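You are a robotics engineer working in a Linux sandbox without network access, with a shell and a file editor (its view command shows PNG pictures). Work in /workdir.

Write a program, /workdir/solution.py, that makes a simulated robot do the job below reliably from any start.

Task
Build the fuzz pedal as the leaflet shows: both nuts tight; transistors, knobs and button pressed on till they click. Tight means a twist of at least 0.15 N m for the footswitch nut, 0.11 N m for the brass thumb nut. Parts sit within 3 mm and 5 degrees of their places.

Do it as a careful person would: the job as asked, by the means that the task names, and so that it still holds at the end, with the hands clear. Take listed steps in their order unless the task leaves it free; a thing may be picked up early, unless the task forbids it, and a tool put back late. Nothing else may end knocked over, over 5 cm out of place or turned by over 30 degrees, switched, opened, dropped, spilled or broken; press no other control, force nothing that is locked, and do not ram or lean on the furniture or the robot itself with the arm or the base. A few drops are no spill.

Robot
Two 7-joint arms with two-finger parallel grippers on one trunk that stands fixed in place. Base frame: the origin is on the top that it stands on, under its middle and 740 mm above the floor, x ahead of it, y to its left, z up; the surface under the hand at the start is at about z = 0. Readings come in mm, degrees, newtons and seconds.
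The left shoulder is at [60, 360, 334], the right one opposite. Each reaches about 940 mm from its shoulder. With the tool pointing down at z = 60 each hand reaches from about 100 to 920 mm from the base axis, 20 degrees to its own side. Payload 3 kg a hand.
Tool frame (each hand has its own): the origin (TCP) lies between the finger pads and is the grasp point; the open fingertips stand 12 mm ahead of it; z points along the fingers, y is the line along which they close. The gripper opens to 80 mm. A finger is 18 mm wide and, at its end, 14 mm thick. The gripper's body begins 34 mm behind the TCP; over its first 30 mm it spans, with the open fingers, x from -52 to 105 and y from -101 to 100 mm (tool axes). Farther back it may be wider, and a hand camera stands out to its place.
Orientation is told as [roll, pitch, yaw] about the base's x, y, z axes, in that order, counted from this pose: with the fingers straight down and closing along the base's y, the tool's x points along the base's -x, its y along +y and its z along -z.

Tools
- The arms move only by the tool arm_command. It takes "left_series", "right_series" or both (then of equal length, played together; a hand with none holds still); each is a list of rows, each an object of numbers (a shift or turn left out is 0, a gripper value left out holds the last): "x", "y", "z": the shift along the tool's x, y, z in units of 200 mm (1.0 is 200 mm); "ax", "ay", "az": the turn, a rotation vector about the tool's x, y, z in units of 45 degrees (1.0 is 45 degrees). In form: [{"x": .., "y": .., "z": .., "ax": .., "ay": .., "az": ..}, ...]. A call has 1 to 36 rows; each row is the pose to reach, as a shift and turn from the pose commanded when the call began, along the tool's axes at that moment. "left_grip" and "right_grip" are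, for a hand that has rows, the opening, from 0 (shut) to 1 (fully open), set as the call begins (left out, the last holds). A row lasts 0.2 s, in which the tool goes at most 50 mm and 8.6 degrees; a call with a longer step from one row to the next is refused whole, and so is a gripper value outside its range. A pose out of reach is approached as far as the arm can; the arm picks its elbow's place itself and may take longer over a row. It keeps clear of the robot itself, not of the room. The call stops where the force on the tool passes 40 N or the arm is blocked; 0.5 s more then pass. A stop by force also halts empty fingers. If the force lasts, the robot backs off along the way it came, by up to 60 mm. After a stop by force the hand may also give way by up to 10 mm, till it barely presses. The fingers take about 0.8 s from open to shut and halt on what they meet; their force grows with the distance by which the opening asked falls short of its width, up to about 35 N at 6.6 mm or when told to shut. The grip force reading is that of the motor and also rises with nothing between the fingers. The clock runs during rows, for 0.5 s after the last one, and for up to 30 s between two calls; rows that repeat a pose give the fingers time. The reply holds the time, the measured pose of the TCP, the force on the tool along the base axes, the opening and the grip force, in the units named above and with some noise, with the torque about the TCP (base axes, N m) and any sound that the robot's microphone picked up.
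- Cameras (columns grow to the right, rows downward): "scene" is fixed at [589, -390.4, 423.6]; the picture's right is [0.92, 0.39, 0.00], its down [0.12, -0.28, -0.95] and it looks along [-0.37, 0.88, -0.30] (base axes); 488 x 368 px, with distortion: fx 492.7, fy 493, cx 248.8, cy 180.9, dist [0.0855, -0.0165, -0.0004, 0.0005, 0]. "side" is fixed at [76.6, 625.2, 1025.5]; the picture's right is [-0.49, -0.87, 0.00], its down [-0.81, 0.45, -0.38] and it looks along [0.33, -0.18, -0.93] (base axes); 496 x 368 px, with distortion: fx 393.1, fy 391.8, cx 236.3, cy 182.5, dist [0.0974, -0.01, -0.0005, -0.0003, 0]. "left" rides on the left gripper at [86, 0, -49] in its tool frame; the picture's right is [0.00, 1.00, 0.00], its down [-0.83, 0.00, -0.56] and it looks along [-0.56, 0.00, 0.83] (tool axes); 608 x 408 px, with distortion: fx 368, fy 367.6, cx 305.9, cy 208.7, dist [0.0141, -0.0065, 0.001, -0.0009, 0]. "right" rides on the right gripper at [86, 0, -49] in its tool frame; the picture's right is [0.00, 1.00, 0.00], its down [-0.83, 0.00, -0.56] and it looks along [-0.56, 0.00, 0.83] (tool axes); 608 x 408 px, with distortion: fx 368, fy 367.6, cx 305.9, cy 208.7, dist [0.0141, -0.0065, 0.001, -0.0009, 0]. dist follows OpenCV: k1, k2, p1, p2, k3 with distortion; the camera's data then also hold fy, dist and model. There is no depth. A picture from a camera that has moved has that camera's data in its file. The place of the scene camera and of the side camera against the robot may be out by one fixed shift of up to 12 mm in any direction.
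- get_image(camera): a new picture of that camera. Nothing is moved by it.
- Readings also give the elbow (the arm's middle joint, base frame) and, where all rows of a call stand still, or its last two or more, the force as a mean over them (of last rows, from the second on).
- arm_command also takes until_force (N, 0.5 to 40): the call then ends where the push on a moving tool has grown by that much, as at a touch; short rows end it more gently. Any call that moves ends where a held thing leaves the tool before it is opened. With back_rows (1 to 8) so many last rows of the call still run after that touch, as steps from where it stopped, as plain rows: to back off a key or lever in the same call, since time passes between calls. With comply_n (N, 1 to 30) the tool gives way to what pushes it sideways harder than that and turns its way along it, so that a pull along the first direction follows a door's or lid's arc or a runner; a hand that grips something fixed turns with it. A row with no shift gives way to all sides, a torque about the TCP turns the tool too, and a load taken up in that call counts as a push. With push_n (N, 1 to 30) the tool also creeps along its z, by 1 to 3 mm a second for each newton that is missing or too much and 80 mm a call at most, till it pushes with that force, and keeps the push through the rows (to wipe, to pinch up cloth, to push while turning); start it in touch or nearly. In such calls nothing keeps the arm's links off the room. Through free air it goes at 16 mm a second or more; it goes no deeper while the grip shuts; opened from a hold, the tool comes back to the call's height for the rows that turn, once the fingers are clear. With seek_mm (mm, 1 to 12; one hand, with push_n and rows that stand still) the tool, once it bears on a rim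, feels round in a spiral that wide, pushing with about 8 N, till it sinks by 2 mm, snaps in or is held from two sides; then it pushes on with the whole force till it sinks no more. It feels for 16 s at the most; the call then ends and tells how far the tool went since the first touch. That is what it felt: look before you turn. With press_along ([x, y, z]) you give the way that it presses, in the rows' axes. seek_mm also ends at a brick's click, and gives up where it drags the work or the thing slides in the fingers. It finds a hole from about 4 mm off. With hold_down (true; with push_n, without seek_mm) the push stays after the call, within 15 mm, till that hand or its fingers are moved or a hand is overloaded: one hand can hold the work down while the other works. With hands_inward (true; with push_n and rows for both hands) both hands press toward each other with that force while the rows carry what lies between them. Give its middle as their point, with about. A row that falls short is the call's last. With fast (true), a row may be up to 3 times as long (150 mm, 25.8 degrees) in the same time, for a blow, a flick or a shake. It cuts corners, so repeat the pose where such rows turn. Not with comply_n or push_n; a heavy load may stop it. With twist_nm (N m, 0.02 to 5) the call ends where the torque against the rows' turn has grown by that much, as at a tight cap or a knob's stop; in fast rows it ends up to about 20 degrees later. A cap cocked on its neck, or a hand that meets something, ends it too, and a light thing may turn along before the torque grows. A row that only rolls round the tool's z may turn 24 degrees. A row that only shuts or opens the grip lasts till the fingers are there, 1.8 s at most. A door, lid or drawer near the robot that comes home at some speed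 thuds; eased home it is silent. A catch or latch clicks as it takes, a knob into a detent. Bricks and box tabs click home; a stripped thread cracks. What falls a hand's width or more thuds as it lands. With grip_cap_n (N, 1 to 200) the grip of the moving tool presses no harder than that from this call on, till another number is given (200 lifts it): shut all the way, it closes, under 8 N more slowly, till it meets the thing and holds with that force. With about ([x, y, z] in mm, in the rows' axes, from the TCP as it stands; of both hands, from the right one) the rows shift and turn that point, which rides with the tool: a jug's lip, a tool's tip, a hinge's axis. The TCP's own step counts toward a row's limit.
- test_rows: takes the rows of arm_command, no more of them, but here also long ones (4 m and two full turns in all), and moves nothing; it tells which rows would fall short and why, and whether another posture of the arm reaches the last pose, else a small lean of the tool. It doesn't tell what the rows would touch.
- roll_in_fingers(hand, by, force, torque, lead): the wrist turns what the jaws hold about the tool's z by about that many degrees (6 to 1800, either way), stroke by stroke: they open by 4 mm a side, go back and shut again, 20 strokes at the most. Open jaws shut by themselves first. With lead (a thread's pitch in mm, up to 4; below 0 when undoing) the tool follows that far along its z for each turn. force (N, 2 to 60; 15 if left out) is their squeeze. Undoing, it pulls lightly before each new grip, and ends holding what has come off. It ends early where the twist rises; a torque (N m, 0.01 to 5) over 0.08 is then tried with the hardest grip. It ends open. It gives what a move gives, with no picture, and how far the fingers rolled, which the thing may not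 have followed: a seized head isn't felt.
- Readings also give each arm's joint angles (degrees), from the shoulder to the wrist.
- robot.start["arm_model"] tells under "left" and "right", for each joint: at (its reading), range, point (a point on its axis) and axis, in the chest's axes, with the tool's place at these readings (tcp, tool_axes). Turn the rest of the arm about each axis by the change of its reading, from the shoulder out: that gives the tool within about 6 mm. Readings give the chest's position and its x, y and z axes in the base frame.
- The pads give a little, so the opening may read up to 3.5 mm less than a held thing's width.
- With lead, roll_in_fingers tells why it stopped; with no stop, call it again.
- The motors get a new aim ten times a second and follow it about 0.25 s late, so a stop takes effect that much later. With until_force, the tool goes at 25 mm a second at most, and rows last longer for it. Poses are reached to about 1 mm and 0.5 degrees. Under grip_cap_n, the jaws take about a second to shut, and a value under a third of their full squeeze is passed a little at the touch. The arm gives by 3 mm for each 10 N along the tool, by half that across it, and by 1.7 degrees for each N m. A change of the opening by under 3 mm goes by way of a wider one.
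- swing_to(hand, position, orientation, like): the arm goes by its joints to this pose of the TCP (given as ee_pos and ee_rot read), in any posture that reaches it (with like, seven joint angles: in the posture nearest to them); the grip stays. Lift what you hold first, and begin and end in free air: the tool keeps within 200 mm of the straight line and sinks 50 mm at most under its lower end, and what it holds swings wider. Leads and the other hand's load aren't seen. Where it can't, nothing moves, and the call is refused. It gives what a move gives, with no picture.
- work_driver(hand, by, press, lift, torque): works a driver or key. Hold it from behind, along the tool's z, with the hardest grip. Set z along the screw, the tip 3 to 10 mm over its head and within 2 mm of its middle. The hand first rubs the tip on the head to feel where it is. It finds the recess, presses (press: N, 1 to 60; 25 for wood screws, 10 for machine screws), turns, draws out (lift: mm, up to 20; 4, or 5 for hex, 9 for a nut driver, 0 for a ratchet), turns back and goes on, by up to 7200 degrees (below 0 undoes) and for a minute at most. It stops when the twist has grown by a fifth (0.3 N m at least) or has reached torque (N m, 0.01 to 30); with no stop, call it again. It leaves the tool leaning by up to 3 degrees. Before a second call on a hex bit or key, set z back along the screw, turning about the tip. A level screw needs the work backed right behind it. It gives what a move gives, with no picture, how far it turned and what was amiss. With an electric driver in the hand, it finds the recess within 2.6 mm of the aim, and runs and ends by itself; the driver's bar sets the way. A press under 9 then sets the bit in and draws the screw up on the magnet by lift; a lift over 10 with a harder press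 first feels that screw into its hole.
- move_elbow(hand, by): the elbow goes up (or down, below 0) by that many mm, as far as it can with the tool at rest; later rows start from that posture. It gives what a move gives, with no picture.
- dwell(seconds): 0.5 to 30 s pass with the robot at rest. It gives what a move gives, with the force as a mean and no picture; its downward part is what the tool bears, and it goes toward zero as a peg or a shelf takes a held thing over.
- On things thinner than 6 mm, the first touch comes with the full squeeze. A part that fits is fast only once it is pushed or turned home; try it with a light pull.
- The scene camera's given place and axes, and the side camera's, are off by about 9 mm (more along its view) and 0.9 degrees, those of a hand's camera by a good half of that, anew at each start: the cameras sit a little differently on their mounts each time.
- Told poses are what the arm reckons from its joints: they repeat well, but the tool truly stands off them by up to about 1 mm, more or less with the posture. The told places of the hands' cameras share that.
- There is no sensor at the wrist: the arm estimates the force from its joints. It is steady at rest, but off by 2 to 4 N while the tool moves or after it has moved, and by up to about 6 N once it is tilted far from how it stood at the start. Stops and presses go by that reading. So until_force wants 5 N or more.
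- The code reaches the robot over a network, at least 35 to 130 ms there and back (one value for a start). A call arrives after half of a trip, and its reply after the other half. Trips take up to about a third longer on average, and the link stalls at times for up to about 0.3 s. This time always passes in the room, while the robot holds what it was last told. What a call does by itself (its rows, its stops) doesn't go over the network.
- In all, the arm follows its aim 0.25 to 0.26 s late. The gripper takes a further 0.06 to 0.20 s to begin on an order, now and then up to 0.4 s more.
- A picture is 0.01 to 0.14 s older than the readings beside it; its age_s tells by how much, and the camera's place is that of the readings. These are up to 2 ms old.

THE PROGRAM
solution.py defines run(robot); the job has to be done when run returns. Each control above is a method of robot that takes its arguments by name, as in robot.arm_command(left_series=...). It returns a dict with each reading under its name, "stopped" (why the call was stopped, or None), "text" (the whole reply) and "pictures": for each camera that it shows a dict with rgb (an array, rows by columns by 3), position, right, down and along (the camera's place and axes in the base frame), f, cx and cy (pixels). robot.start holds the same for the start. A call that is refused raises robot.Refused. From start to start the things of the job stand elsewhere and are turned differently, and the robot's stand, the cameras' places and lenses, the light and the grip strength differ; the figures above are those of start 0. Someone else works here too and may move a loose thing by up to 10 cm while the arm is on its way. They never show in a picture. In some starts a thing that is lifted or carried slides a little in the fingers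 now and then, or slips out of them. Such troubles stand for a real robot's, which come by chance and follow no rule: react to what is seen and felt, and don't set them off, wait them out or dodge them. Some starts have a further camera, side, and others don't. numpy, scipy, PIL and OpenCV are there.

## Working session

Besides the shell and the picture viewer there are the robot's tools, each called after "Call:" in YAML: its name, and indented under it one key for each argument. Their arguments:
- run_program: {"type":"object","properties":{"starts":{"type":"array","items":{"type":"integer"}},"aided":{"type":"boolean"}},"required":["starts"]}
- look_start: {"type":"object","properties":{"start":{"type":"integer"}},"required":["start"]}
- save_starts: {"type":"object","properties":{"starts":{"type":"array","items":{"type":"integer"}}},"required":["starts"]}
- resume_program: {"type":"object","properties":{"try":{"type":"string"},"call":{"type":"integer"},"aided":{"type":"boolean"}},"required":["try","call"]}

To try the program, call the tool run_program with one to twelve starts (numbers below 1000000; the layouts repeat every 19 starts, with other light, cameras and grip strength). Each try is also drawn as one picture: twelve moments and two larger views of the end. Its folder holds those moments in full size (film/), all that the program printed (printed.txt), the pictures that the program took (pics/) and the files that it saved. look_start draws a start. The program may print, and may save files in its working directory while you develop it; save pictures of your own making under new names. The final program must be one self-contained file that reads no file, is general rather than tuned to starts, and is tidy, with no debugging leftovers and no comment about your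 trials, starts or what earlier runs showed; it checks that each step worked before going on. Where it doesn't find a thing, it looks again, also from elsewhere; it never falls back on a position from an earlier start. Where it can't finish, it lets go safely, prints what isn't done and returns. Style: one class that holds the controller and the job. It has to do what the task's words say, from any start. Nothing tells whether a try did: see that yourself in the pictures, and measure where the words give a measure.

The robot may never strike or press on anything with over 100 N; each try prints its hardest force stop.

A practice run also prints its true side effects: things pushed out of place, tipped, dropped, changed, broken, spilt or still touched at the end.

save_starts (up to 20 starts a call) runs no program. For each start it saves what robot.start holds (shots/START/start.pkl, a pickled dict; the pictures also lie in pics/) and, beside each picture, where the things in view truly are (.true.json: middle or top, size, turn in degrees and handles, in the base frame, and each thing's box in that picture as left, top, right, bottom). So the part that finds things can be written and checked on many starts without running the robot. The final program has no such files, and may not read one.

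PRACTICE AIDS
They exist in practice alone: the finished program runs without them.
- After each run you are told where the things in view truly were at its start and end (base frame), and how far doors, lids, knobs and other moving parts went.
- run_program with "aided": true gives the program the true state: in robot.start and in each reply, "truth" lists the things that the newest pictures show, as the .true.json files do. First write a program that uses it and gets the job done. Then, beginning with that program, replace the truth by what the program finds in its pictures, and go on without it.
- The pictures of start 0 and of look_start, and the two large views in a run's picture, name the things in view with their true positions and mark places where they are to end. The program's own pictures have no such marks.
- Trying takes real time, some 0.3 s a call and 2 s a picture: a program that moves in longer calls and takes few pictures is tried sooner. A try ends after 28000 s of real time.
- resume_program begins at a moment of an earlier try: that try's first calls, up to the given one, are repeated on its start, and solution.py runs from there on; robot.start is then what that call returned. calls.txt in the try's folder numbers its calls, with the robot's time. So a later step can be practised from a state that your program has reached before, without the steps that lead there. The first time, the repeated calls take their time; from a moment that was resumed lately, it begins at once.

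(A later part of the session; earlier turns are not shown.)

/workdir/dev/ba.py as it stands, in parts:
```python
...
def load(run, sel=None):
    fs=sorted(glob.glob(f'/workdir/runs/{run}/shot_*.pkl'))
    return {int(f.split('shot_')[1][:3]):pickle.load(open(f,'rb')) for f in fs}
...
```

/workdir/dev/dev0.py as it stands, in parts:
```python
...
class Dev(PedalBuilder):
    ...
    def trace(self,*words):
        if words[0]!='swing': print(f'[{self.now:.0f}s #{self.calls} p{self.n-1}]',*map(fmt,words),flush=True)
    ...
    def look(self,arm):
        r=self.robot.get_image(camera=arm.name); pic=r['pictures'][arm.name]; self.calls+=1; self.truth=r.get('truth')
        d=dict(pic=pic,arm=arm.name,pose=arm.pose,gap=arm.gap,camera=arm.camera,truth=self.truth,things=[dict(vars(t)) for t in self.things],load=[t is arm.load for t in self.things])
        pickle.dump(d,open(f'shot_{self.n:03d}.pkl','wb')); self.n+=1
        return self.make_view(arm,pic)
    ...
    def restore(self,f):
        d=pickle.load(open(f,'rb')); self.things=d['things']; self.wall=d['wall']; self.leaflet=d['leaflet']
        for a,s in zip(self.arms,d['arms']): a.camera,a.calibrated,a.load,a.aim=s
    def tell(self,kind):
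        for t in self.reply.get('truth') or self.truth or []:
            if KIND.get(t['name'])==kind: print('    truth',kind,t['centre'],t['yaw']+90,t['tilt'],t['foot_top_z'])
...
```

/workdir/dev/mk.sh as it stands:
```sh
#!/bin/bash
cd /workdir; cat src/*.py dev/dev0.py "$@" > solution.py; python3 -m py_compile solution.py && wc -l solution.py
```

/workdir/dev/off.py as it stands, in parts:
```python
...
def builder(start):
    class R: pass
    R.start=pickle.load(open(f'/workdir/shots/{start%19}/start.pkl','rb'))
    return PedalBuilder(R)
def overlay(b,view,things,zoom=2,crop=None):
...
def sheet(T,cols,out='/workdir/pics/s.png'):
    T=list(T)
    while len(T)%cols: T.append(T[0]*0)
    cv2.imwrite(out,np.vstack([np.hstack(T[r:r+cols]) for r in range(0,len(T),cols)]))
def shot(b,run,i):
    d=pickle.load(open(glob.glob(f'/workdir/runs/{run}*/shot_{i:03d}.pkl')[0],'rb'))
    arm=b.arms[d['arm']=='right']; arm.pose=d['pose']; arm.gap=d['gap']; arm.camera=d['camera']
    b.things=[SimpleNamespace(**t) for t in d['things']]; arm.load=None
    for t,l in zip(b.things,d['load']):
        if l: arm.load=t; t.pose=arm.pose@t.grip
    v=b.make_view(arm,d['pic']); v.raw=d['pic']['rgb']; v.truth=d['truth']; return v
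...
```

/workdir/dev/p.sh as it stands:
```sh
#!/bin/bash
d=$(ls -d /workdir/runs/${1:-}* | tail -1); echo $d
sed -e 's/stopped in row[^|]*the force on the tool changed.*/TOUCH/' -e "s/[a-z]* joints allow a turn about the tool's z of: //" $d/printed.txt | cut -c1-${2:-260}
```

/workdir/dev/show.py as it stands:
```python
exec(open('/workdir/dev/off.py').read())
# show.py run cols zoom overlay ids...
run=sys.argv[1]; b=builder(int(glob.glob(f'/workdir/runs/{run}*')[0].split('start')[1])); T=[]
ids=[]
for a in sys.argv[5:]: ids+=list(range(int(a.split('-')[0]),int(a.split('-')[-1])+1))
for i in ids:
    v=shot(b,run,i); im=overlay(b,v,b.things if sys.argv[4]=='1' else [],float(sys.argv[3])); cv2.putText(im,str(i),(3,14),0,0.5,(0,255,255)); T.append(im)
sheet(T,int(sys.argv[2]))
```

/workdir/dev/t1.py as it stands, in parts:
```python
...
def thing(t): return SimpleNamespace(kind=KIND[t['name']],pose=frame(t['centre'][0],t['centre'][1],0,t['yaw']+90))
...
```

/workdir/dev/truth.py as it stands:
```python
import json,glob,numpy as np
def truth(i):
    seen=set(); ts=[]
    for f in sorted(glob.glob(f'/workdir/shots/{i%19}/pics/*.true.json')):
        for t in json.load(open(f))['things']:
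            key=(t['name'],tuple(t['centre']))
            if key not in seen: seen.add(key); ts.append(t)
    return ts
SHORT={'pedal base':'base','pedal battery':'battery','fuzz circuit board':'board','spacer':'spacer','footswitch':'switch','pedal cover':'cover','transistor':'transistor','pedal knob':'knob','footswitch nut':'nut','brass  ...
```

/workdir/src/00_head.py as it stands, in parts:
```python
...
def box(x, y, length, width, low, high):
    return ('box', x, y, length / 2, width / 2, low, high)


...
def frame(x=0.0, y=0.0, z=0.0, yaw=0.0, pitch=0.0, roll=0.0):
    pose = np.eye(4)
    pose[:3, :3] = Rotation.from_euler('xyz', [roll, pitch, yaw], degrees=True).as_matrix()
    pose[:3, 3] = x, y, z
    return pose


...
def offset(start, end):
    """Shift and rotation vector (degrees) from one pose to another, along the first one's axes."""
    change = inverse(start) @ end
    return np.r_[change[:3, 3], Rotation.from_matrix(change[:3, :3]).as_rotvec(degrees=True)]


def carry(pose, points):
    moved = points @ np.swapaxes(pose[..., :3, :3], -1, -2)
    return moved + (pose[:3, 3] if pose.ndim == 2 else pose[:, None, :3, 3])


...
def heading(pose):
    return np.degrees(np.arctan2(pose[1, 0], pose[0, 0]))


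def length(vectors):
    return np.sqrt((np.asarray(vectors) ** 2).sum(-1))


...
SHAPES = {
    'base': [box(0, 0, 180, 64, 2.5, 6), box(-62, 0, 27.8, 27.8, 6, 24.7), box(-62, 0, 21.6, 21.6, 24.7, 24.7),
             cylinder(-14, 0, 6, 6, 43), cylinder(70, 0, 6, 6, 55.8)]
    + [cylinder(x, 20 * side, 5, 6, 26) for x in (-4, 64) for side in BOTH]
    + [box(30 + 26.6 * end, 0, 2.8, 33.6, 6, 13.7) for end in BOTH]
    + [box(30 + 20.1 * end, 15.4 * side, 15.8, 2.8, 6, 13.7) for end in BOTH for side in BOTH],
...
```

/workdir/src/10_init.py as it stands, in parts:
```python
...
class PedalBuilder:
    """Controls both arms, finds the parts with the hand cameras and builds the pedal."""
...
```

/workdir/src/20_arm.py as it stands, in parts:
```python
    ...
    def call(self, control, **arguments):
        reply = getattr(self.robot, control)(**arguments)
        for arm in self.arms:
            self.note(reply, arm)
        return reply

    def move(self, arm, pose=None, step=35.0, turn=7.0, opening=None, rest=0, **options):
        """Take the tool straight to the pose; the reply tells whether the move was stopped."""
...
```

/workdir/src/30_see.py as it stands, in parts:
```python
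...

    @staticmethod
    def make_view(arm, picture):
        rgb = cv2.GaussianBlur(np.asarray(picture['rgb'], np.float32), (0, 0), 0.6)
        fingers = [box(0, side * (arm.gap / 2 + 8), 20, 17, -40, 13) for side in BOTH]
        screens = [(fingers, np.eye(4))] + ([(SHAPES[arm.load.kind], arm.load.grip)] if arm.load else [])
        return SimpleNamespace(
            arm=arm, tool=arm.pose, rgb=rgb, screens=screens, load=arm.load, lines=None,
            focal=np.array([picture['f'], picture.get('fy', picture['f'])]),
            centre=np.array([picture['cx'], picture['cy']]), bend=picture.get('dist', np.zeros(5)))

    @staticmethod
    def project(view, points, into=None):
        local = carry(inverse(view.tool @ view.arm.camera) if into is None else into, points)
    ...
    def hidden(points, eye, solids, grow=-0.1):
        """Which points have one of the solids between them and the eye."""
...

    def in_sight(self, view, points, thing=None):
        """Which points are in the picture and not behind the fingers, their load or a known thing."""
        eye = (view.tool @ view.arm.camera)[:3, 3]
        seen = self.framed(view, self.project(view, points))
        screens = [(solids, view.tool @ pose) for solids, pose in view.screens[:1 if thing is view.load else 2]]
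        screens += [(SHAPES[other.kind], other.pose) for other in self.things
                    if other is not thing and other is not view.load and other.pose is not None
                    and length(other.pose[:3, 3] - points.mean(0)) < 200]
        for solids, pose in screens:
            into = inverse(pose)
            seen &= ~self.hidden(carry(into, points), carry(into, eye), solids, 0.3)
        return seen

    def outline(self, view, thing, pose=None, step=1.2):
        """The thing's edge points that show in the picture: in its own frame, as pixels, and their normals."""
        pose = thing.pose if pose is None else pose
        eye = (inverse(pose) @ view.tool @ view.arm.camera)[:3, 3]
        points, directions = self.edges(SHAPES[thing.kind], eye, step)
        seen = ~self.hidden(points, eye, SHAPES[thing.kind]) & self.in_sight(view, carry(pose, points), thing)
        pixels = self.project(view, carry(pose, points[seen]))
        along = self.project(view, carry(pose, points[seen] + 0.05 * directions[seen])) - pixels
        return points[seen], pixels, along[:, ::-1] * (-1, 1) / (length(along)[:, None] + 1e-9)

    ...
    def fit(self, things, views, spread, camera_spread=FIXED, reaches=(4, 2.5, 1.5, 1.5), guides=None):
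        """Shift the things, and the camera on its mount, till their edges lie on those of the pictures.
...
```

View /workdir/start0/pics/000_scene.png

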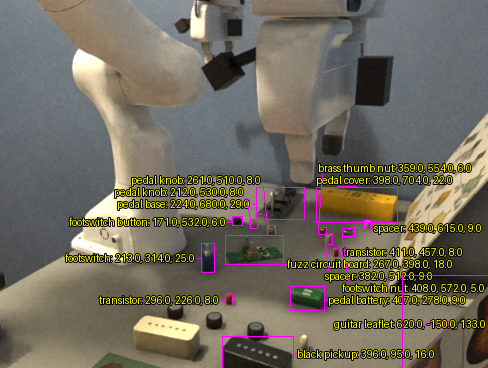

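```bash
cd /workdir; dev/p.sh 009 200 | head -70; python3 - <<'E'
exec(open('/workdir/dev/truth.py').read())
for t in truth(7): print({k:v for k,v in t.items() if k not in('box',)})
E
```

```text
/workdir/runs/009_start7
==== battery right 6.004660788073211 0.09057164192199707
[5s #3 p0] calibration view 0.94 340 [-1.38 -5.32  8.29 -0.41  0.28 -0.43]
[7s #5 p1] calibration view 0.98 231 [-6.19 -4.79  6.23 -0.08  0.36 -0.31]
[10s #7 p2] calibration view 0.97 323 [-7.57  1.9   7.11 -0.09  0.42 -0.31]
[16s #9 p3] calibration view 0.98 216 [ 6.28  2.41  7.3  -0.03 -0.35 -0.39]
[18s #11 p4] calibration view 0.95 340 [ 1.74  8.4   5.9   0.57 -0.17 -0.29]
[23s #14 p5] calibration view 0.91 340 [ 4.96 -5.64  5.98 -0.41 -0.1  -0.34]
[23s #14 p5] calibrated right 0.93 [-2.06 -7.19  4.1   0.43 -0.32  0.45]
[30s #17 p6] locate battery 0.66 127 [ 0.55  0.74 -0.14  0.    0.   -0.73]
[32s #19 p7] refine battery 0.59 233 [ 0.08 -0.02 -0.35 -0.    0.    0.14]
[34s #21 p7] gripped [-0.36 -0.33  0.71  0.1  -0.1   0.01] 26.00 [-2.  -3.2  2.9]
[34s #22 p8] in hand battery 0.39 68 [-0.02 -0.1  -0.   -0.   -0.    0.05] 26.00
[35s #24 p9] in hand battery 0.23 68 [ 0.06  0.04  0.06  0.05  0.03 -0.  ] 26.00
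[44s #28 p10] locate base 0.85 747 [ 1.17  0.45  0.27 -0.   -0.   -0.71]
[45s #30 p11] in hand battery 0.19 62 [-0.02  0.26 -0.05  0.   -0.02 -0.11] 26.00
[45s #30 p11] refine base 0.64 1156 [-0.03  0.01  0.14 -0.   -0.   -0.03]
[46s #31 p11] over [  0.23   0.15 -10.51  -0.     0.1   -0.1 ]
[46s #31 p11] SAVED battery31 after call 31
[47s #32 p11]   > arm_command {'until_force': 7} TOUCH
[47s #32 p11] down [ 0.26  0.06 -8.11 -0.1   0.1   0.  ] [-0.5 -2.8  2.3]
[47s #33 p12] in hand battery 0.24 57 [ 0.04  0.21 -0.13 -0.02 -0.05 -0.1 ] 26.00
[49s #36 p13] refine battery 0.46 127 [-0.59  0.26 -0.01 -0.   -0.   -0.09]
[-0.89  0.36  8.09  0.    0.   -0.09]
    truth battery [425.0, 171.0, 19.0] 14.0 10 [6.0, 31.0]
    truth base [396.0, 163.0, 29.0] 15.0 0 [0.0, 57.0]
==== board right 0.9458286788063215 55.445462703704834
[53s #39 p14] locate board 0.92 635 [ 0.27  0.24  0.13  0.    0.   -0.72]
[55s #42 p15] refine board 0.85 1249 [-0.08 -0.09  0.26  0.    0.   -0.01]
[59s #44 p15] gripped [-0.11 -0.29  0.09  0.   -0.2   0.07] 43.90 [-0.1 -2.1  1.9]
[59s #45 p16] in hand board 0.77 360 [ 0.13 -0.37  0.    0.    0.   -0.36] 43.90
[60s #47 p17] in hand board 0.76 360 [ 0.02  0.03  0.13  0.14 -0.29 -0.  ] 43.90
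[63s #50 p18] locate base 0.89 339 [-0.09 -0.7   0.07  0.    0.    0.06]
[65s #53 p19] in hand board 0.77 360 [-0.12 -0.03  0.09  0.05 -0.01 -0.02] 43.90
[65s #53 p19] refine base 0.89 462 [-0.02 -0.03  0.03  0.    0.    0.04]
[66s #54 p19] over [  0.11  -0.01 -33.79   0.1    0.1   -0.05]
[66s #54 p19] SAVED board54 after call 54
[68s #55 p19]   > arm_command {'until_force': 7} TOUCH
[68s #55 p19] down [-0.52  0.42 -5.09  0.1  -0.   -0.05] [ 0.1 -2.5  2.3]
[68s #56 p20] in hand board 0.74 354 [-0.03  0.01 -0.06  0.13 -0.73  0.1 ] 43.90
[71s #59 p21] refine board 0.47 617 [-0.87 -0.02 -0.12  0.    0.    0.25]
[-0.36  0.36  4.97 -0.    0.    0.29]
    truth board [422.0, 170.0, 47.0] 15.0 5 [25.0, 70.0]
    truth base [396.0, 163.0, 29.0] 15.0 0 [0.0, 57.0]
==== transistor right 2.833028120841266 80.19416427612305
[75s #62 p22] locate transistor 0.90 61 [ 1.06 -0.05 -0.01  0.    0.    0.  ]
[76s #64 p23] refine transistor 0.83 122 [-0.16 -0.15  0.46  0.   -0.   -0.  ]
[79s #66 p23] gripped [-0.34 -0.21 -0.35  0.1   0.    0.2 ] 8.80 [ 0.1 -2.4  0.5]
[79s #67 p24] in hand transistor 0.55 15 [ 0.54 -0.12  0.   -0.    0.   -0.  ] 8.80
[80s #69 p25] in hand transistor 0.73 15 [ 0.16 -0.19  0.24  0.01  0.03  0.  ] 8.80
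[83s #72 p26] locate board 0.57 662 [-0.52  0.54 -0.2   0.   -0.   -0.43]
[85s #74 p27] in hand transistor 0.63 14 [ 0.02 -0.12  0.07  0.01  0.03  0.  ] 8.80
[85s #74 p27] refine board 0.47 892 [ 0.03 -0.07 -0.63  0.   -0.    0.14]
[86s #75 p27] over [ 0.17  0.42 -8.36 -0.1   0.    0.27]
[86s #75 p27] SAVED transistor75 after call 75
[87s #76 p27]   > arm_command {'until_force': 7} TOUCH
[87s #76 p27] down [-0.23  0.34 -1.06  0.    0.    0.27] [ 0.1 -3.6  1.6]
[87s #77 p28] in hand transistor 0.40 7 [ 0.08  0.03  0.14 -0.01  0.03 -0.  ] 8.80
[89s #78 p28]   > arm_command {'push_n': 20} None | [90.0, -300.0] / heard: snap
[89s #78 p28] pushed [-0.23  0.55  4.14 -0.2  -0.1   0.27] [ -4.2 -10.   19.4]
[89s #79 p29] in hand transistor 0.38 7 [ 0.11  0.03  0.2  -0.01  0.04 -0.  ] 8.80
[92s #82 p30] refine transistor 0.58 33 [ 0.56 -0.63  0.25  0.    0.    0.  ]
[  0.79  -0.23  -3.9   -0.     0.   -15.27]
    truth transistor [401.0, 179.0, 37.0] -30.0 5 [29.0, 45.0]
    truth transistor [330.0, 28.0, 8.0] -49.0 0 [0.0, 15.0]
    truth base [396.0, 163.0, 29.0] 15.0 0 [0.0, 57.0]
==== transistor right 2.486457376399342 107.28991985321045
[96s #85 p31] locate transistor 0.93 61 [-0.03 -0.01  0.01  0.    0.    0.  ]
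[98s #87 p32] refine transistor 0.61 122 [-0.03 -0.    0.06  0.    0.    0.  ]
[100s #89 p32] gripped [ 0.3   0.01 -0.53  0.3   0.    0.  ] 8.80 [-0.4 -2.   2. ]
{'name': 'pedal base', 'centre': [396.0, 163.0, 29.0], 'size': [64.0, 180.0, 57.0], 'yaw': -75.0, 'tilt': 0, 'foot_top_z': [0.0, 57.0]}
{'name': 'pedal battery', 'centre': [237.0, 137.0, 9.0], 'size': [26.0, 48.0, 18.0], 'yaw': -152.0, 'tilt': 0, 'foot_top_z': [0.0, 18.0]}
{'name': 'fuzz circuit board', 'centre': [250.0, 36.0, 18.0], 'size': [46.0, 103.0, 36.0], 'yaw': -88.0, 'tilt': 0, 'foot_top_z': [0.0, 36.0]}
{'name': 'spacer', 'centre': [337.0, -62.0, 9.0], 'size': [13.0, 13.0, 17.0], 'yaw': -91.0, 'tilt': 0, 'foot_top_z': [0.0, 17.0]}
{'name': 'spacer', 'centre': [150.0, -6.0, 9.0], 'size': [13.0, 13.0, 17.0], 'yaw': 130.0, 'tilt': 0, 'foot_top_z': [0.0, 17.0]}
{'name': 'footswitch', 'centre': [455.0, 50.0, 25.0], 'size': [20.0, 20.0, 50.0], 'yaw': 74.0, 'tilt': 0, 'foot_top_z': [0.0, 50.0]}
{'name': 'pedal cover', 'centre': [347.0, 288.0, 22.0], 'size': [56.0, 172.0, 43.0], 'yaw': 84.0, 'tilt': 0, 'foot_top_z': [0.0, 43.0]}
{'name': 'transistor', 'centre': [229.0, 264.0, 8.0], 'size': [10.0, 10.0, 15.0], 'yaw': -97.0, 'tilt': 0, 'foot_top_z': [0.0, 15.0]}
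{'name': 'pedal knob', 'centre': [258.0, 198.0, 8.0], 'size': [17.0, 17.0, 15.0], 'yaw': 38.0, 'tilt': 0, 'foot_top_z': [0.0, 15.0]}
{'name': 'transistor', 'centre': [330.0, 28.0, 8.0], 'size': [10.0, 10.0, 15.0], 'yaw': -139.0, 'tilt': 0, 'foot_top_z': [0.0, 15.0]}
{'name': 'pedal knob', 'centre': [175.0, 314.0, 8.0], 'size': [17.0, 17.0, 15.0], 'yaw': -80.0, 'tilt': 0, 'foot_top_z': [0.0, 15.0]}
{'name': 'footswitch nut', 'centre': [89.0, 228.0, 5.0], 'size': [24.0, 24.0, 9.0], 'yaw': 80.0, 'tilt': 0, 'foot_top_z': [0.0, 9.0]}
{'name': 'brass thumb nut', 'centre': [372.0, 363.0, 6.0], 'size': [16.0, 16.0, 11.0], 'yaw': -13.0, 'tilt': 0, 'foot_top_z': [0.0, 11.0]}
{'name': 'footswitch button', 'centre': [436.0, 357.0, 6.0], 'size': [22.0, 22.0, 12.0], 'yaw': 138.0, 'tilt': 0, 'foot_top_z': [0.0, 12.0]}
{'name': 'pedal leaflet', 'centre': [613.0, 176.0, 133.0], 'size': [420.0, 193.0, 265.0], 'yaw': -89.0, 'tilt': 0, 'foot_top_z': [0.0, 265.0]}
{'name': 'switch tip', 'centre': [436.0, -135.0, 9.0], 'size': [11.0, 11.0, 18.0], 'yaw': -90.0, 'tilt': 0, 'foot_top_z': [0.0, 18.0]}
```

```bash
cd /workdir; python3 dev/show.py 009 2 1.3 0 6 7 10 13
```

```text
(no output)
```

View /workdir/pics/s.png

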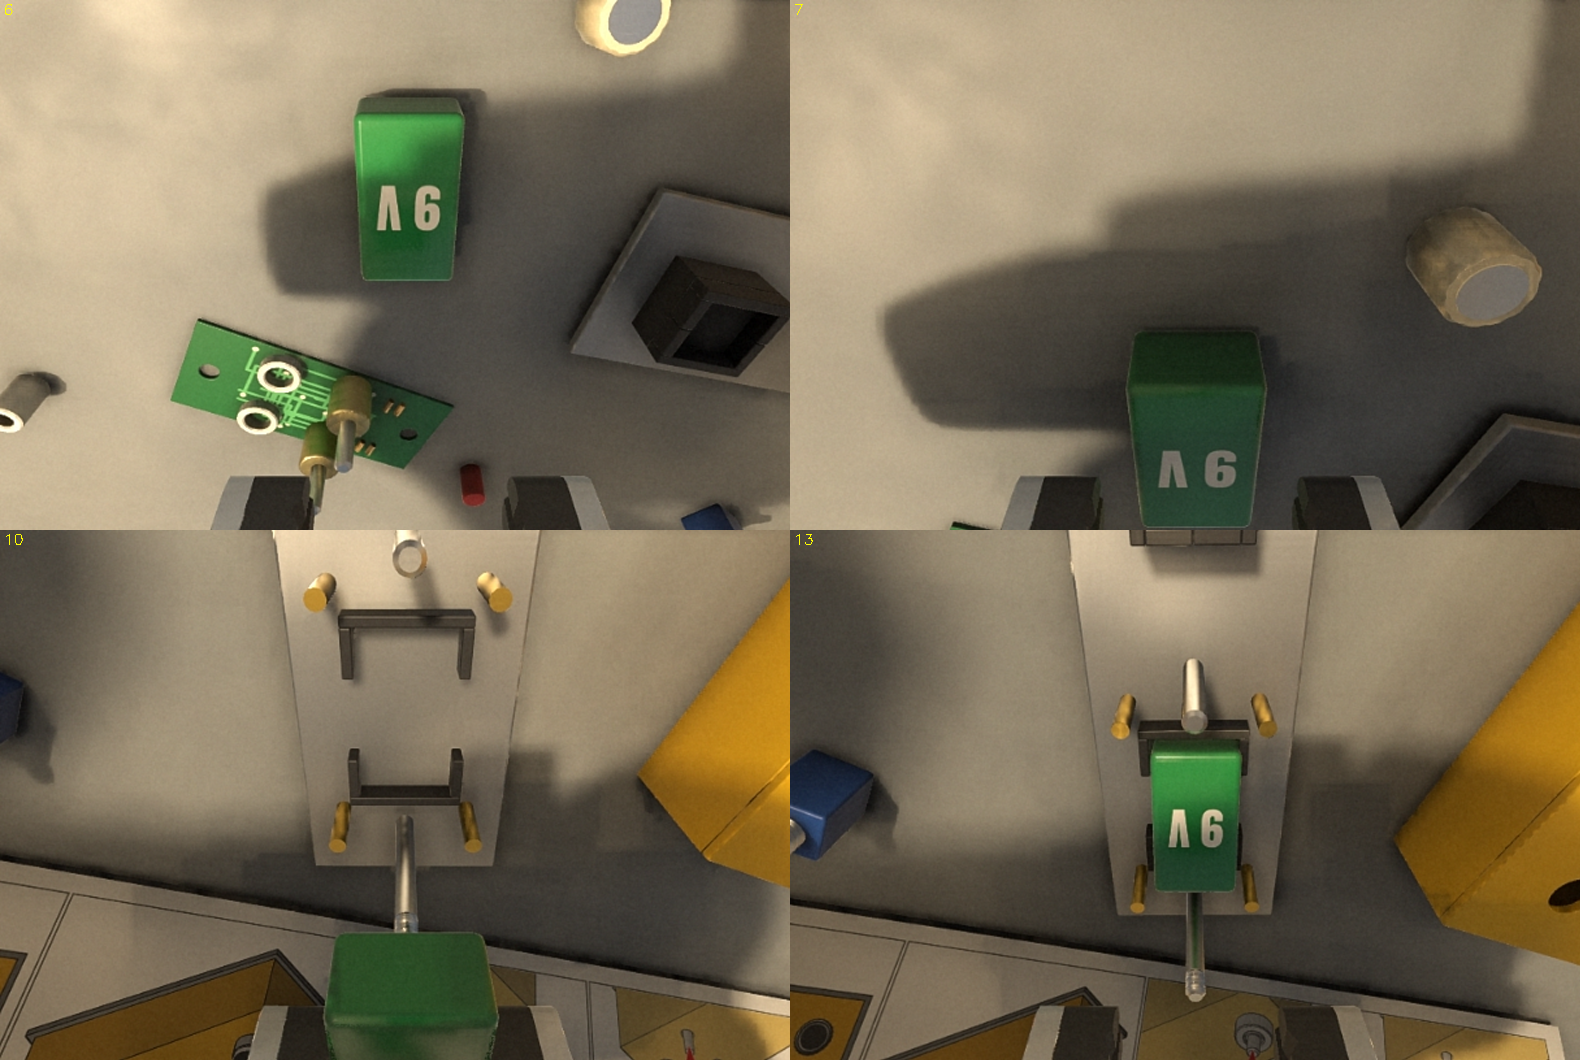

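```bash
cd /workdir; cat > dev/e9.py <<'E'
def run(robot):
    robot.start=dict(robot.start); s0=pickle.load(open('/workdir/shots/7/start.pkl','rb'))
    robot.start['pictures']=s0['pictures']
    b=Dev(robot); L,R=b.arms; t0=time.time(); arm=R
    b.restore('/workdir/runs/016_start7/state_nutdown.pkl'); arm.aim=arm.pose
    start=arm.pose
    def show(r):
        print(r['text']); b.trace('now',offset(start,arm.pose),arm.force,r['right_wrist_torque'],np.degrees(arm.q),time.time()-t0); b.look(arm); b.tell('footswitch nut'); b.tell('base')
    r=b.move(arm,arm.aim@frame(yaw=60),turn=12,push_n=6,twist_nm=0.3); show(r)
    r=b.call('roll_in_fingers',hand='right',by=180,force=20,torque=0.25,lead=1); show(r)
    r=b.call('roll_in_fingers',hand='right',by=1800,force=20,torque=0.25,lead=1); show(r)
    r=b.call('roll_in_fingers',hand='right',by=720,force=20,torque=0.25,lead=1); show(r)
E
dev/mk.sh dev/e9.py; sed -n 228,236p runs/016_start7/calls.txt
```

```text
942 solution.py
228 241.4 s arm_command
229 241.4 s get_image
230 242.3 s arm_command
231 243.0 s arm_command
232 244.8 s arm_command
233 244.8 s get_image
234 246.8 s arm_command
235 248.4 s arm_command
236 248.5 s get_image
```

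Call:
resume_program:
  try: "016_start7"
  call: 233
  aided: true

```text
start 7: the program ran to its end; ended at 364 s after 8 calls; force stops 0; side effects: none; picture: runs/017_start7/film.png
truly, at the start (base frame, mm): pedal base middle [396.0, 163.0, 29.0], turned -75.0 degrees; pedal battery middle [237.0, 137.0, 9.0], turned -152.0 degrees; fuzz circuit board middle [250.0, 36.0, 18.0], turned -88.0 degrees; spacer middle [337.0, -62.0, 9.0], turned -91.0 degrees; spacer middle [150.0, -6.0, 9.0], turned 130.0 degrees; footswitch middle [455.0, 50.0, 25.0], turned 74.0 degrees; pedal cover middle [347.0, 288.0, 22.0], turned 84.0 degrees; transistor middle [229.0, 264.0, 8.0], turned -97.0 degrees; pedal knob middle [258.0, 198.0, 8.0], turned 38.0 degrees; transistor middle [330.0, 28.0, 8.0], turned -139.0 degrees; pedal knob middle [175.0, 314.0, 8.0], turned -80.0 degrees; footswitch nut middle [89.0, 228.0, 5.0], turned 80.0 degrees; brass thumb nut middle [372.0, 363.0, 6.0], turned -13.0 degrees; footswitch button middle [436.0, 357.0, 6.0], turned 138.0 degrees; pedal leaflet middle [613.0, 176.0, 133.0], turned -89.0 degrees; switch tip middle [436.0, -135.0, 9.0], turned -90.0 degrees
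truly, at the end (base frame, mm): pedal base middle [396.0, 163.0, 29.0], turned -75.0 degrees; footswitch middle [336.0, 147.0, 43.0], turned 102.0 degrees; pedal cover middle [396.0, 162.0, 28.0], turned -75.0 degrees; pedal knob middle [258.0, 198.0, 8.0], turned 38.0 degrees; pedal knob middle [175.0, 314.0, 8.0], turned -80.0 degrees; footswitch nut middle [336.0, 147.0, 54.0], turned 5.0 degrees; brass thumb nut middle [372.0, 363.0, 6.0], turned -13.0 degrees; footswitch button middle [436.0, 357.0, 6.0], turned 138.0 degrees; control knob middle [366.0, -135.0, 8.0], turned -90.0 degrees; control knob middle [301.0, -135.0, 8.0], turned -90.0 degrees; pedal leaflet middle [643.0, 180.0, 133.0], turned -90.0 degrees; control knob middle [236.0, -135.0, 8.0], turned -90.0 degrees; cream pickup middle [266.0, -205.0, 16.0], turned -85.0 degrees
 footswitch nut [337.0, 147.0, 59.0] -16.0 0 [54.0, 63.0]
    truth base [396.0, 163.0, 29.0] 15.0 0 [0.0, 57.0]
[316s #5 p1]   > roll_in_fingers {'hand': 'right', 'by': 1800, 'force': 20, 'torque': 0.25, 'lead': 1} None | fingers rolled: 970.0 / strokes: 6
t: 315.5
left_ee_pos: [462.1, 360.2, 650.9]
left_ee_rot: [0.1, -14.9, 0.1]
left_force: [-0.9, 0.2, 0.5]
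left_mean force: [-0.68, 0.15, 0.61]
left_wrist_torque: [0.0, -0.14, -0.05]
left_finger_gap: 80.1
left_grip_force: 0.0
left_joint angles: [-0.3, -29.8, 0.2, 104.8, 0.0, 90.2, 0.0]
left_elbow: [-26.0, 359.0, 649.1]
right_ee_pos: [337.4, 147.1, 64.1]
right_ee_rot: [-0.2, -0.2, -71.8]
right_force: [0.0, -2.1, 0.6]
right_mean force: [0.13, -2.21, 0.83]
right_wrist_torque: [0.14, 0.0, -0.04]
right_finger_gap: 35.9
right_grip_force: 0.0
right_joint angles: [82.3, 32.4, -20.1, 119.6, 20.6, 31.6, 119.2]
right_elbow: [119.0, -131.0, 559.1]
chest position: [-0.1, -0.1, 333.9]
chest axes: [[1.0, 0.0, 0.0], [0.0, 1.0, 0.0], [0.0, 0.0, 1.0]]
fingers rolled: 970.0
strokes: 6
[316s #5 p1] now [ -0.7    0.53   6.6    0.24  -0.09 -49.9 ] [ 0.  -2.1  0.6] [0.14, 0.0, -0.04] [  82.3   32.4  -20.1 -119.6   20.6  148.4  164.2] 83.88
    truth footswitch nut [336.0, 147.0, 56.0] 95.0 0 [51.0, 60.0]
    truth base [396.0, 163.0, 29.0] 15.0 0 [0.0, 57.0]
[364s #7 p2]   > roll_in_fingers {'hand': 'right', 'by': 720, 'force': 20, 'torque': 0.25, 'lead': 1} None | fingers rolled: 720.0 / strokes: 5
t: 363.5
left_ee_pos: [462.1, 360.2, 650.9]
left_ee_rot: [0.1, -14.9, 0.1]
left_force: [1.2, 0.1, 0.9]
left_mean force: [0.98, 0.22, 0.86]
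left_wrist_torque: [-0.03, 0.13, -0.1]
left_finger_gap: 80.1
left_grip_force: 0.1
left_joint angles: [-0.3, -29.8, 0.2, 104.8, 0.0, 90.2, 0.0]
left_elbow: [-26.0, 359.0, 649.1]
right_ee_pos: [337.3, 146.1, 63.3]
right_ee_rot: [0.1, -0.3, -72.1]
right_force: [-0.6, -1.8, 1.0]
right_mean force: [-0.72, -1.78, 1.12]
right_wrist_torque: [0.14, -0.03, 0.1]
right_finger_gap: 35.9
right_grip_force: 0.2
right_joint angles: [83.6, 32.6, -21.2, 119.8, 21.4, 31.4, 119.1]
right_elbow: [115.9, -130.0, 558.9]
chest position: [-0.1, -0.1, 333.9]
chest axes: [[1.0, 0.0, 0.0], [0.0, 1.0, 0.0], [0.0, 0.0, 1.0]]
fingers rolled: 720.0
strokes: 5
[364s #7 p2] now [ -1.6    0.97   7.41  -0.08  -0.06 -49.6 ] [-0.6 -1.8  1. ] [0.14, -0.03, 0.1] [  83.6   32.6  -21.2 -119.8   21.4  148.6  164.1] 145.04
    truth footswitch nut [336.0, 147.0, 54.0] 95.0 0 [49.0, 58.0]
    truth base [396.0, 163.0, 29.0] 15.0 0 [0.0, 57.0]
```

```bash
cd /workdir; grep -v '^left_\|^chest\|^right_\(j\|el\|m\)' runs/017_start7/printed.txt | cut -c1-250 | head -50; tail -9 runs/017_start7/calls.txt
```

```text
[247s #1 p-1]   > arm_command {'push_n': 6, 'twist_nm': 0.3} None | right joints allow a turn about the tool's z of: [270.0, -130.0]
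t: 246.8
right_ee_pos: [337.8, 147.7, 67.9]
right_ee_rot: [0.3, 0.2, 178.0]
right_force: [0.5, -3.5, 6.1]
right_wrist_torque: [0.12, -0.15, 0.08]
right_finger_gap: 22.6
right_grip_force: 26.7
right joints allow a turn about the tool's z of: [270.0, -130.0]
[247s #1 p-1] now [ 0.01  0.57  2.8  -0.14  0.01 60.3 ] [ 0.5 -3.5  6.1] [0.12, -0.15, 0.08] [  58.6   29.8    2.6 -120.3   -3.3  149.9  -69.2] 3.50
    truth footswitch nut [338.0, 148.0, 59.0] 163.0 3 [54.0, 65.0]
    truth base [396.0, 163.0, 29.0] 15.0 0 [0.0, 57.0]
[255s #3 p0]   > roll_in_fingers {'hand': 'right', 'by': 180, 'force': 20, 'torque': 0.25, 'lead': 1} None | fingers rolled: 180.0 / strokes: 2
t: 254.9
right_ee_pos: [338.8, 147.2, 64.9]
right_ee_rot: [-0.3, 0.2, -1.4]
right_force: [-0.6, -2.8, 1.7]
right_wrist_torque: [0.25, -0.1, -0.02]
right_finger_gap: 35.6
right_grip_force: 0.1
fingers rolled: 180.0
strokes: 2
[255s #3 p0] now [   0.12    1.68    5.81    0.41    0.08 -120.3 ] [-0.6 -2.8  1.7] [0.25, -0.1, -0.02] [  75.3   31.2  -13.5 -119.7   13.7  149.1   98.2] 17.65
    truth footswitch nut [337.0, 147.0, 59.0] -16.0 0 [54.0, 63.0]
    truth base [396.0, 163.0, 29.0] 15.0 0 [0.0, 57.0]
[316s #5 p1]   > roll_in_fingers {'hand': 'right', 'by': 1800, 'force': 20, 'torque': 0.25, 'lead': 1} None | fingers rolled: 970.0 / strokes: 6
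t: 315.5
right_ee_pos: [337.4, 147.1, 64.1]
right_ee_rot: [-0.2, -0.2, -71.8]
right_force: [0.0, -2.1, 0.6]
right_wrist_torque: [0.14, 0.0, -0.04]
right_finger_gap: 35.9
right_grip_force: 0.0
fingers rolled: 970.0
strokes: 6
[316s #5 p1] now [ -0.7    0.53   6.6    0.24  -0.09 -49.9 ] [ 0.  -2.1  0.6] [0.14, 0.0, -0.04] [  82.3   32.4  -20.1 -119.6   20.6  148.4  164.2] 83.88
    truth footswitch nut [336.0, 147.0, 56.0] 95.0 0 [51.0, 60.0]
    truth base [396.0, 163.0, 29.0] 15.0 0 [0.0, 57.0]
[364s #7 p2]   > roll_in_fingers {'hand': 'right', 'by': 720, 'force': 20, 'torque': 0.25, 'lead': 1} None | fingers rolled: 720.0 / strokes: 5
t: 363.5
right_ee_pos: [337.3, 146.1, 63.3]
right_ee_rot: [0.1, -0.3, -72.1]
right_force: [-0.6, -1.8, 1.0]
right_wrist_torque: [0.14, -0.03, 0.1]
right_finger_gap: 35.9
right_grip_force: 0.2
fingers rolled: 720.0
strokes: 5
[364s #7 p2] now [ -1.6    0.97   7.41  -0.08  -0.06 -49.6 ] [-0.6 -1.8  1. ] [0.14, -0.03, 0.1] [  83.6   32.6  -21.2 -119.8   21.4  148.6  164.1] 145.04
    truth footswitch nut [336.0, 147.0, 54.0] 95.0 0 [49.0, 58.0]
233 244.8 s get_image
234 246.8 s arm_command
235 246.9 s get_image
236 254.9 s roll_in_fingers
237 255.0 s get_image
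238 315.5 s roll_in_fingers
239 315.5 s get_image
240 363.5 s roll_in_fingers
241 363.6 s get_image
```

```bash
cd /workdir; cat > dev/e9.py <<'E'
def run(robot):
    robot.start=dict(robot.start); s0=pickle.load(open('/workdir/shots/7/start.pkl','rb'))
    robot.start['pictures']=s0['pictures']
    b=Dev(robot); L,R=b.arms; t0=time.time(); arm=R
    b.restore('/workdir/runs/016_start7/state_nutdown.pkl'); arm.aim=arm.pose
    start=arm.pose
    def show(r):
        b.trace('now',offset(start,arm.pose),arm.force,r['right_wrist_torque'],arm.gap,time.time()-t0,[k for k in r if not k.startswith(('left','right','chest'))]); b.look(arm); b.tell('footswitch nut'); b.tell('base')
    r=b.call('roll_in_fingers',hand='right',by=720,force=20,torque=0.25,lead=1); show(r)
    r=b.call('roll_in_fingers',hand='right',by=90,force=20,torque=0.25,lead=1); show(r)
    arm.aim=arm.pose
    r=b.move(arm,arm.aim@frame(yaw=-60),turn=20); show(r)
    r=b.move(arm,opening=0,rest=3); show(r)
    for k in range(6):
        r=b.move(arm,arm.aim@frame(yaw=2),rest=4); show(r)
    r=b.move(arm,opening=32,rest=3); show(r)
E
dev/mk.sh dev/e9.py
```

```text
946 solution.py
```

Call:
resume_program:
  try: "017_start7"
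  call: 241
  aided: true

```text
start 7: the program ran to its end; ended at 452 s after 22 calls; force stops 0; side effects: none; picture: runs/018_start7/film.png
truly, at the start (base frame, mm): pedal base middle [396.0, 163.0, 29.0], turned -75.0 degrees; pedal battery middle [237.0, 137.0, 9.0], turned -152.0 degrees; fuzz circuit board middle [250.0, 36.0, 18.0], turned -88.0 degrees; spacer middle [337.0, -62.0, 9.0], turned -91.0 degrees; spacer middle [150.0, -6.0, 9.0], turned 130.0 degrees; footswitch middle [455.0, 50.0, 25.0], turned 74.0 degrees; pedal cover middle [347.0, 288.0, 22.0], turned 84.0 degrees; transistor middle [229.0, 264.0, 8.0], turned -97.0 degrees; pedal knob middle [258.0, 198.0, 8.0], turned 38.0 degrees; transistor middle [330.0, 28.0, 8.0], turned -139.0 degrees; pedal knob middle [175.0, 314.0, 8.0], turned -80.0 degrees; footswitch nut middle [89.0, 228.0, 5.0], turned 80.0 degrees; brass thumb nut middle [372.0, 363.0, 6.0], turned -13.0 degrees; footswitch button middle [436.0, 357.0, 6.0], turned 138.0 degrees; pedal leaflet middle [613.0, 176.0, 133.0], turned -89.0 degrees; switch tip middle [436.0, -135.0, 9.0], turned -90.0 degrees
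truly, at the end (base frame, mm): pedal base middle [397.0, 163.0, 29.0], turned -75.0 degrees; fuzz circuit board middle [422.0, 170.0, 44.0], turned -75.0 degrees; footswitch middle [337.0, 147.0, 43.0], turned 102.0 degrees; pedal cover middle [396.0, 162.0, 28.0], turned -75.0 degrees; pedal knob middle [258.0, 198.0, 8.0], turned 38.0 degrees; pedal knob middle [175.0, 314.0, 8.0], turned -80.0 degrees; footswitch nut middle [337.0, 147.0, 53.0], turned 60.0 degrees; brass thumb nut middle [372.0, 363.0, 6.0], turned -13.0 degrees; footswitch button middle [436.0, 357.0, 6.0], turned 138.0 degrees; control knob middle [366.0, -135.0, 8.0], turned -90.0 degrees; control knob middle [301.0, -135.0, 8.0], turned -90.0 degrees; pedal leaflet middle [643.0, 180.0, 133.0], turned -90.0 degrees; control knob middle [236.0, -135.0, 8.0], turned -90.0 degrees; cream pickup middle [266.0, -205.0, 16.0], turned -85.0 degrees
]
[439s #5 p1] now [  0.45  -0.07   1.2    0.39   0.7  -91.3 ] [-0.4 -2.5  0. ] [0.3, 0.05, 0.01] 35.90 91.93 ['stopped', 'text', 't', 'truth', 'pictures']
    truth footswitch nut [337.0, 147.0, 54.0] 155.0 0 [49.0, 58.0]
    truth base [397.0, 163.0, 29.0] 15.0 0 [0.0, 57.0]
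[441s #7 p2] now [  0.16   0.16   0.8    0.32   0.78 -90.5 ] [-0.4 -2.3  0.3] [0.21, 0.06, 0.0] 22.60 94.37 ['stopped', 'text', 't', 'truth', 'pictures']
    truth footswitch nut [337.0, 147.0, 54.0] 155.0 0 [49.0, 58.0]
    truth base [397.0, 163.0, 29.0] 15.0 0 [0.0, 57.0]
[443s #9 p3] now [  0.16   0.16   0.8    0.31   0.79 -89.3 ] [-0.7 -1.4  0.2] [0.15, 0.05, 0.17] 22.60 97.64 ['stopped', 'text', 't', 'truth', 'pictures']
    truth footswitch nut [337.0, 147.0, 54.0] 154.0 0 [49.0, 58.0]
    truth base [397.0, 163.0, 29.0] 15.0 0 [0.0, 57.0]
[444s #11 p4] now [  0.13   0.25   0.8    0.31   0.8  -87.2 ] [ 0.2 -1.6  0.5] [0.22, 0.09, 0.18] 22.60 101.79 ['stopped', 'text', 't', 'truth', 'pictures']
    truth footswitch nut [337.0, 147.0, 54.0] 153.0 0 [49.0, 58.0]
    truth base [397.0, 163.0, 29.0] 15.0 0 [0.0, 57.0]
[446s #13 p5] now [  0.16   0.16   0.8    0.3    0.8  -85.1 ] [ 0.4 -1.5  0.5] [0.19, 0.11, 0.24] 22.60 105.44 ['stopped', 'text', 't', 'truth', 'pictures']
    truth footswitch nut [337.0, 147.0, 54.0] 151.0 0 [49.0, 58.0]
    truth base [397.0, 163.0, 29.0] 15.0 0 [0.0, 57.0]
[447s #15 p6] now [  0.16   0.16   0.8    0.3    0.81 -83.  ] [ 0.1 -2.3  0.5] [0.24, 0.1, 0.24] 22.90 108.25 ['stopped', 'text', 't', 'truth', 'pictures']
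    truth footswitch nut [337.0, 147.0, 54.0] 151.0 0 [49.0, 58.0]
    truth base [397.0, 163.0, 29.0] 15.0 0 [0.0, 57.0]
[449s #17 p7] now [  0.19   0.06   0.8    0.3    0.81 -81.2 ] [ 0.2 -1.9  0.8] [0.3, 0.1, 0.27] 22.90 111.28 ['stopped', 'text', 't', 'truth', 'pictures']
    truth footswitch nut [337.0, 147.0, 54.0] 151.0 0 [49.0, 58.0]
    truth base [397.0, 163.0, 29.0] 15.0 0 [0.0, 57.0]
[451s #19 p8] now [  0.16   0.16   0.8   -0.05   0.4  -79.1 ] [ 0.5 -3.3  0.9] [0.41, 0.11, 0.24] 22.90 114.22 ['stopped', 'text', 't', 'truth', 'pictures']
    truth footswitch nut [337.0, 147.0, 54.0] 150.0 0 [49.0, 58.0]
    truth base [397.0, 163.0, 29.0] 15.0 0 [0.0, 57.0]
[452s #21 p9] now [  0.16   0.16   0.9   -0.05   0.4  -78.6 ] [ 0.1 -3.4  1. ] [0.41, 0.1, 0.1] 32.00 116.02 ['stopped', 'text', 't', 'truth', 'pictures']
    truth footswitch nut [337.0, 147.0, 53.0] 150.0 0 [49.0, 58.0]
    truth base [397.0, 163.0, 29.0] 15.0 0 [0.0, 57.0]
```

```bash
cd /workdir; dev/p.sh 018 400
```

```text
/workdir/runs/018_start7
[416s #1 p-1]   > roll_in_fingers {'hand': 'right', 'by': 720, 'force': 20, 'torque': 0.25, 'lead': 1} None | fingers rolled: 720.0 / strokes: 5
[416s #1 p-1] now [ 0.33  0.94  0.7   0.3   0.4  -0.4 ] [ 0.  -2.4  0.4] [0.2, 0.05, -0.01] 35.90 63.98 ['stopped', 'text', 't', 'fingers rolled', 'strokes', 'truth', 'pictures']
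    truth footswitch nut [337.0, 147.0, 54.0] 155.0 0 [49.0, 58.0]
    truth base [397.0, 163.0, 29.0] 15.0 0 [0.0, 57.0]
[438s #3 p0]   > roll_in_fingers {'hand': 'right', 'by': 90, 'force': 20, 'torque': 0.25, 'lead': 1} None | fingers rolled: 90.0 / strokes: 2
[438s #3 p0] now [ -0.37   0.51   1.2    0.22   0.68 -30.6 ] [-0.7 -3.5  0.5] [0.28, -0.03, 0.03] 35.90 90.63 ['stopped', 'text', 't', 'fingers rolled', 'strokes', 'truth', 'pictures']
    truth footswitch nut [337.0, 147.0, 54.0] 155.0 0 [49.0, 58.0]
    truth base [397.0, 163.0, 29.0] 15.0 0 [0.0, 57.0]
[439s #5 p1] now [  0.45  -0.07   1.2    0.39   0.7  -91.3 ] [-0.4 -2.5  0. ] [0.3, 0.05, 0.01] 35.90 91.93 ['stopped', 'text', 't', 'truth', 'pictures']
    truth footswitch nut [337.0, 147.0, 54.0] 155.0 0 [49.0, 58.0]
    truth base [397.0, 163.0, 29.0] 15.0 0 [0.0, 57.0]
[441s #7 p2] now [  0.16   0.16   0.8    0.32   0.78 -90.5 ] [-0.4 -2.3  0.3] [0.21, 0.06, 0.0] 22.60 94.37 ['stopped', 'text', 't', 'truth', 'pictures']
    truth footswitch nut [337.0, 147.0, 54.0] 155.0 0 [49.0, 58.0]
    truth base [397.0, 163.0, 29.0] 15.0 0 [0.0, 57.0]
[443s #9 p3] now [  0.16   0.16   0.8    0.31   0.79 -89.3 ] [-0.7 -1.4  0.2] [0.15, 0.05, 0.17] 22.60 97.64 ['stopped', 'text', 't', 'truth', 'pictures']
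    truth footswitch nut [337.0, 147.0, 54.0] 154.0 0 [49.0, 58.0]
    truth base [397.0, 163.0, 29.0] 15.0 0 [0.0, 57.0]
[444s #11 p4] now [  0.13   0.25   0.8    0.31   0.8  -87.2 ] [ 0.2 -1.6  0.5] [0.22, 0.09, 0.18] 22.60 101.79 ['stopped', 'text', 't', 'truth', 'pictures']
    truth footswitch nut [337.0, 147.0, 54.0] 153.0 0 [49.0, 58.0]
    truth base [397.0, 163.0, 29.0] 15.0 0 [0.0, 57.0]
[446s #13 p5] now [  0.16   0.16   0.8    0.3    0.8  -85.1 ] [ 0.4 -1.5  0.5] [0.19, 0.11, 0.24] 22.60 105.44 ['stopped', 'text', 't', 'truth', 'pictures']
    truth footswitch nut [337.0, 147.0, 54.0] 151.0 0 [49.0, 58.0]
    truth base [397.0, 163.0, 29.0] 15.0 0 [0.0, 57.0]
[447s #15 p6] now [  0.16   0.16   0.8    0.3    0.81 -83.  ] [ 0.1 -2.3  0.5] [0.24, 0.1, 0.24] 22.90 108.25 ['stopped', 'text', 't', 'truth', 'pictures']
    truth footswitch nut [337.0, 147.0, 54.0] 151.0 0 [49.0, 58.0]
    truth base [397.0, 163.0, 29.0] 15.0 0 [0.0, 57.0]
[449s #17 p7] now [  0.19   0.06   0.8    0.3    0.81 -81.2 ] [ 0.2 -1.9  0.8] [0.3, 0.1, 0.27] 22.90 111.28 ['stopped', 'text', 't', 'truth', 'pictures']
    truth footswitch nut [337.0, 147.0, 54.0] 151.0 0 [49.0, 58.0]
    truth base [397.0, 163.0, 29.0] 15.0 0 [0.0, 57.0]
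[451s #19 p8] now [  0.16   0.16   0.8   -0.05   0.4  -79.1 ] [ 0.5 -3.3  0.9] [0.41, 0.11, 0.24] 22.90 114.22 ['stopped', 'text', 't', 'truth', 'pictures']
    truth footswitch nut [337.0, 147.0, 54.0] 150.0 0 [49.0, 58.0]
    truth base [397.0, 163.0, 29.0] 15.0 0 [0.0, 57.0]
[452s #21 p9] now [  0.16   0.16   0.9   -0.05   0.4  -78.6 ] [ 0.1 -3.4  1. ] [0.41, 0.1, 0.1] 32.00 116.02 ['stopped', 'text', 't', 'truth', 'pictures']
    truth footswitch nut [337.0, 147.0, 53.0] 150.0 0 [49.0, 58.0]
    truth base [397.0, 163.0, 29.0] 15.0 0 [0.0, 57.0]
```

```bash
cd /workdir; python3 - <<'E'
import re
p='src/30_see.py'; s=open(p).read()
s=s.replace("""        seen = ~self.hidden(points, eye, SHAPES[thing.kind]) & self.in_sight(view, carry(pose, points), thing)
""","""        if thing.kind == 'battery':
            points, seen = self.round_off(points, directions, eye)
        else:
            seen = ~self.hidden(points, eye, SHAPES[thing.kind])
        seen &= self.in_sight(view, carry(pose, points), thing)
""")
s=s.replace("""    def in_sight(self, view""","""    @staticmethod
    def round_off(points, directions, eye, radius=2.0):
        \"\"\"The battery's edge points moved onto the outline of its rounded edges, and which ones lie on it.\"\"\"
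        half = np.abs(points).max(0) / (1, 1, 2)
        points = points - (0, 0, half[2])
        core = points.clip(radius - half, half - radius)
        normals = np.cross(directions, eye - core - (0, 0, half[2]))
        normals *= np.sign((normals * (points - core)).sum(1, keepdims=True)) / length(normals)[:, None]
        seen = (normals * (points - core) >= 0).all(1) & ((points == core).sum(1) == 1)
        return core + radius * normals + (0, 0, half[2]), seen

    def in_sight(self, view""")
open(p,'w').write(s)
E
cat > dev/t7.py <<'E'
exec(open('/workdir/dev/off.py').read())
b=builder(7)
V=[shot(b,'009',i) for i in (6,7)]
t=[x for x in b.things if x.kind=='battery'][0]; p0=t.pose
for r in (1.0,1.5,2,2.5,3):
  for L,W,H in ((48,26.5,17.5),(48,26,17.5)):
    PedalBuilder.round_off.__defaults__=(r,); SHAPES['battery']=[box(0,0,L,W,0,H)]
    out=[]
    for vs in (V[:1],V[1:],V):
        t.pose=p0; s=b.fit([t],vs,(3,3,0,0,0,3),reaches=(5,3,2,1.5,1.5)); out.append((round(s[0],2),offset(p0,t.pose)[[0,1,5]]))
    print(r,L,W,H,out)
PedalBuilder.round_off.__defaults__=(2,); SHAPES['battery']=[box(0,0,48,26.5,0,17.5)]
t.pose=p0; b.fit([t],V,(3,3,0,0,0,3)); print(t.pose[:3,3],heading(t.pose))
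sheet([overlay(b,v,[t],4,(700,760)) for v in V],2)
E
python3 dev/t7.py
```

```text
1.0 48 26.5 17.5 [(np.float32(0.92), array([0.27, 0.08, 0.13])), (np.float32(0.63), array([-0.19, -0.16,  0.16])), (np.float32(0.67), array([ 0.24, -0.07, -0.09]))]
1.0 48 26 17.5 [(np.float32(0.87), array([0.24, 0.28, 0.28])), (np.float32(0.99), array([-0.11, -0.45,  0.14])), (np.float32(0.81), array([ 0.25, -0.43,  0.23]))]
1.5 48 26.5 17.5 [(np.float32(0.93), array([0.2 , 0.19, 0.13])), (np.float32(0.75), array([-0.41, -0.49, -0.67])), (np.float32(0.67), array([ 0.31, -0.07, -0.74]))]
1.5 48 26 17.5 [(np.float32(0.78), array([0.18, 0.4 , 0.05])), (np.float32(0.99), array([-0.4 , -0.45,  0.18])), (np.float32(0.83), array([ 0.17, -0.41,  0.07]))]
2 48 26.5 17.5 [(np.float32(0.93), array([0.01, 0.27, 0.27])), (np.float32(0.98), array([ 0.78, -0.41,  0.28])), (np.float32(0.81), array([ 0.05, -0.37,  0.19]))]
2 48 26 17.5 [(np.float32(0.86), array([ 0.04, -0.11,  0.21])), (np.float32(0.68), array([-0.62, -0.55, -0.02])), (np.float32(0.73), array([ 0.04, -0.29,  0.12]))]
2.5 48 26.5 17.5 [(np.float32(0.87), array([-0.08,  0.34,  0.09])), (np.float32(1.0), array([ 0.48, -0.44,  0.19])), (np.float32(0.8), array([ 0.38, -0.41,  0.23]))]
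2.5 48 26 17.5 [(np.float32(0.84), array([-0.04, -0.11,  0.42])), (np.float32(0.62), array([ 0.51, -0.17,  0.09])), (np.float32(0.67), array([ 0.23, -0.17,  0.26]))]
3 48 26.5 17.5 [(np.float32(0.72), array([-0.15,  0.19,  0.81])), (np.float32(0.89), array([ 0.26, -0.42,  0.03])), (np.float32(0.77), array([ 0.52, -0.3 ,  0.03]))]
3 48 26 17.5 [(np.float32(0.7), array([-0.17, -0.1 ,  0.64])), (np.float32(0.63), array([ 0.31, -0.08,  0.1 ])), (np.float32(0.64), array([ 0.36, -0.04,  0.15]))]
[237.83 136.8   -0.14] -63.51966474651524
```

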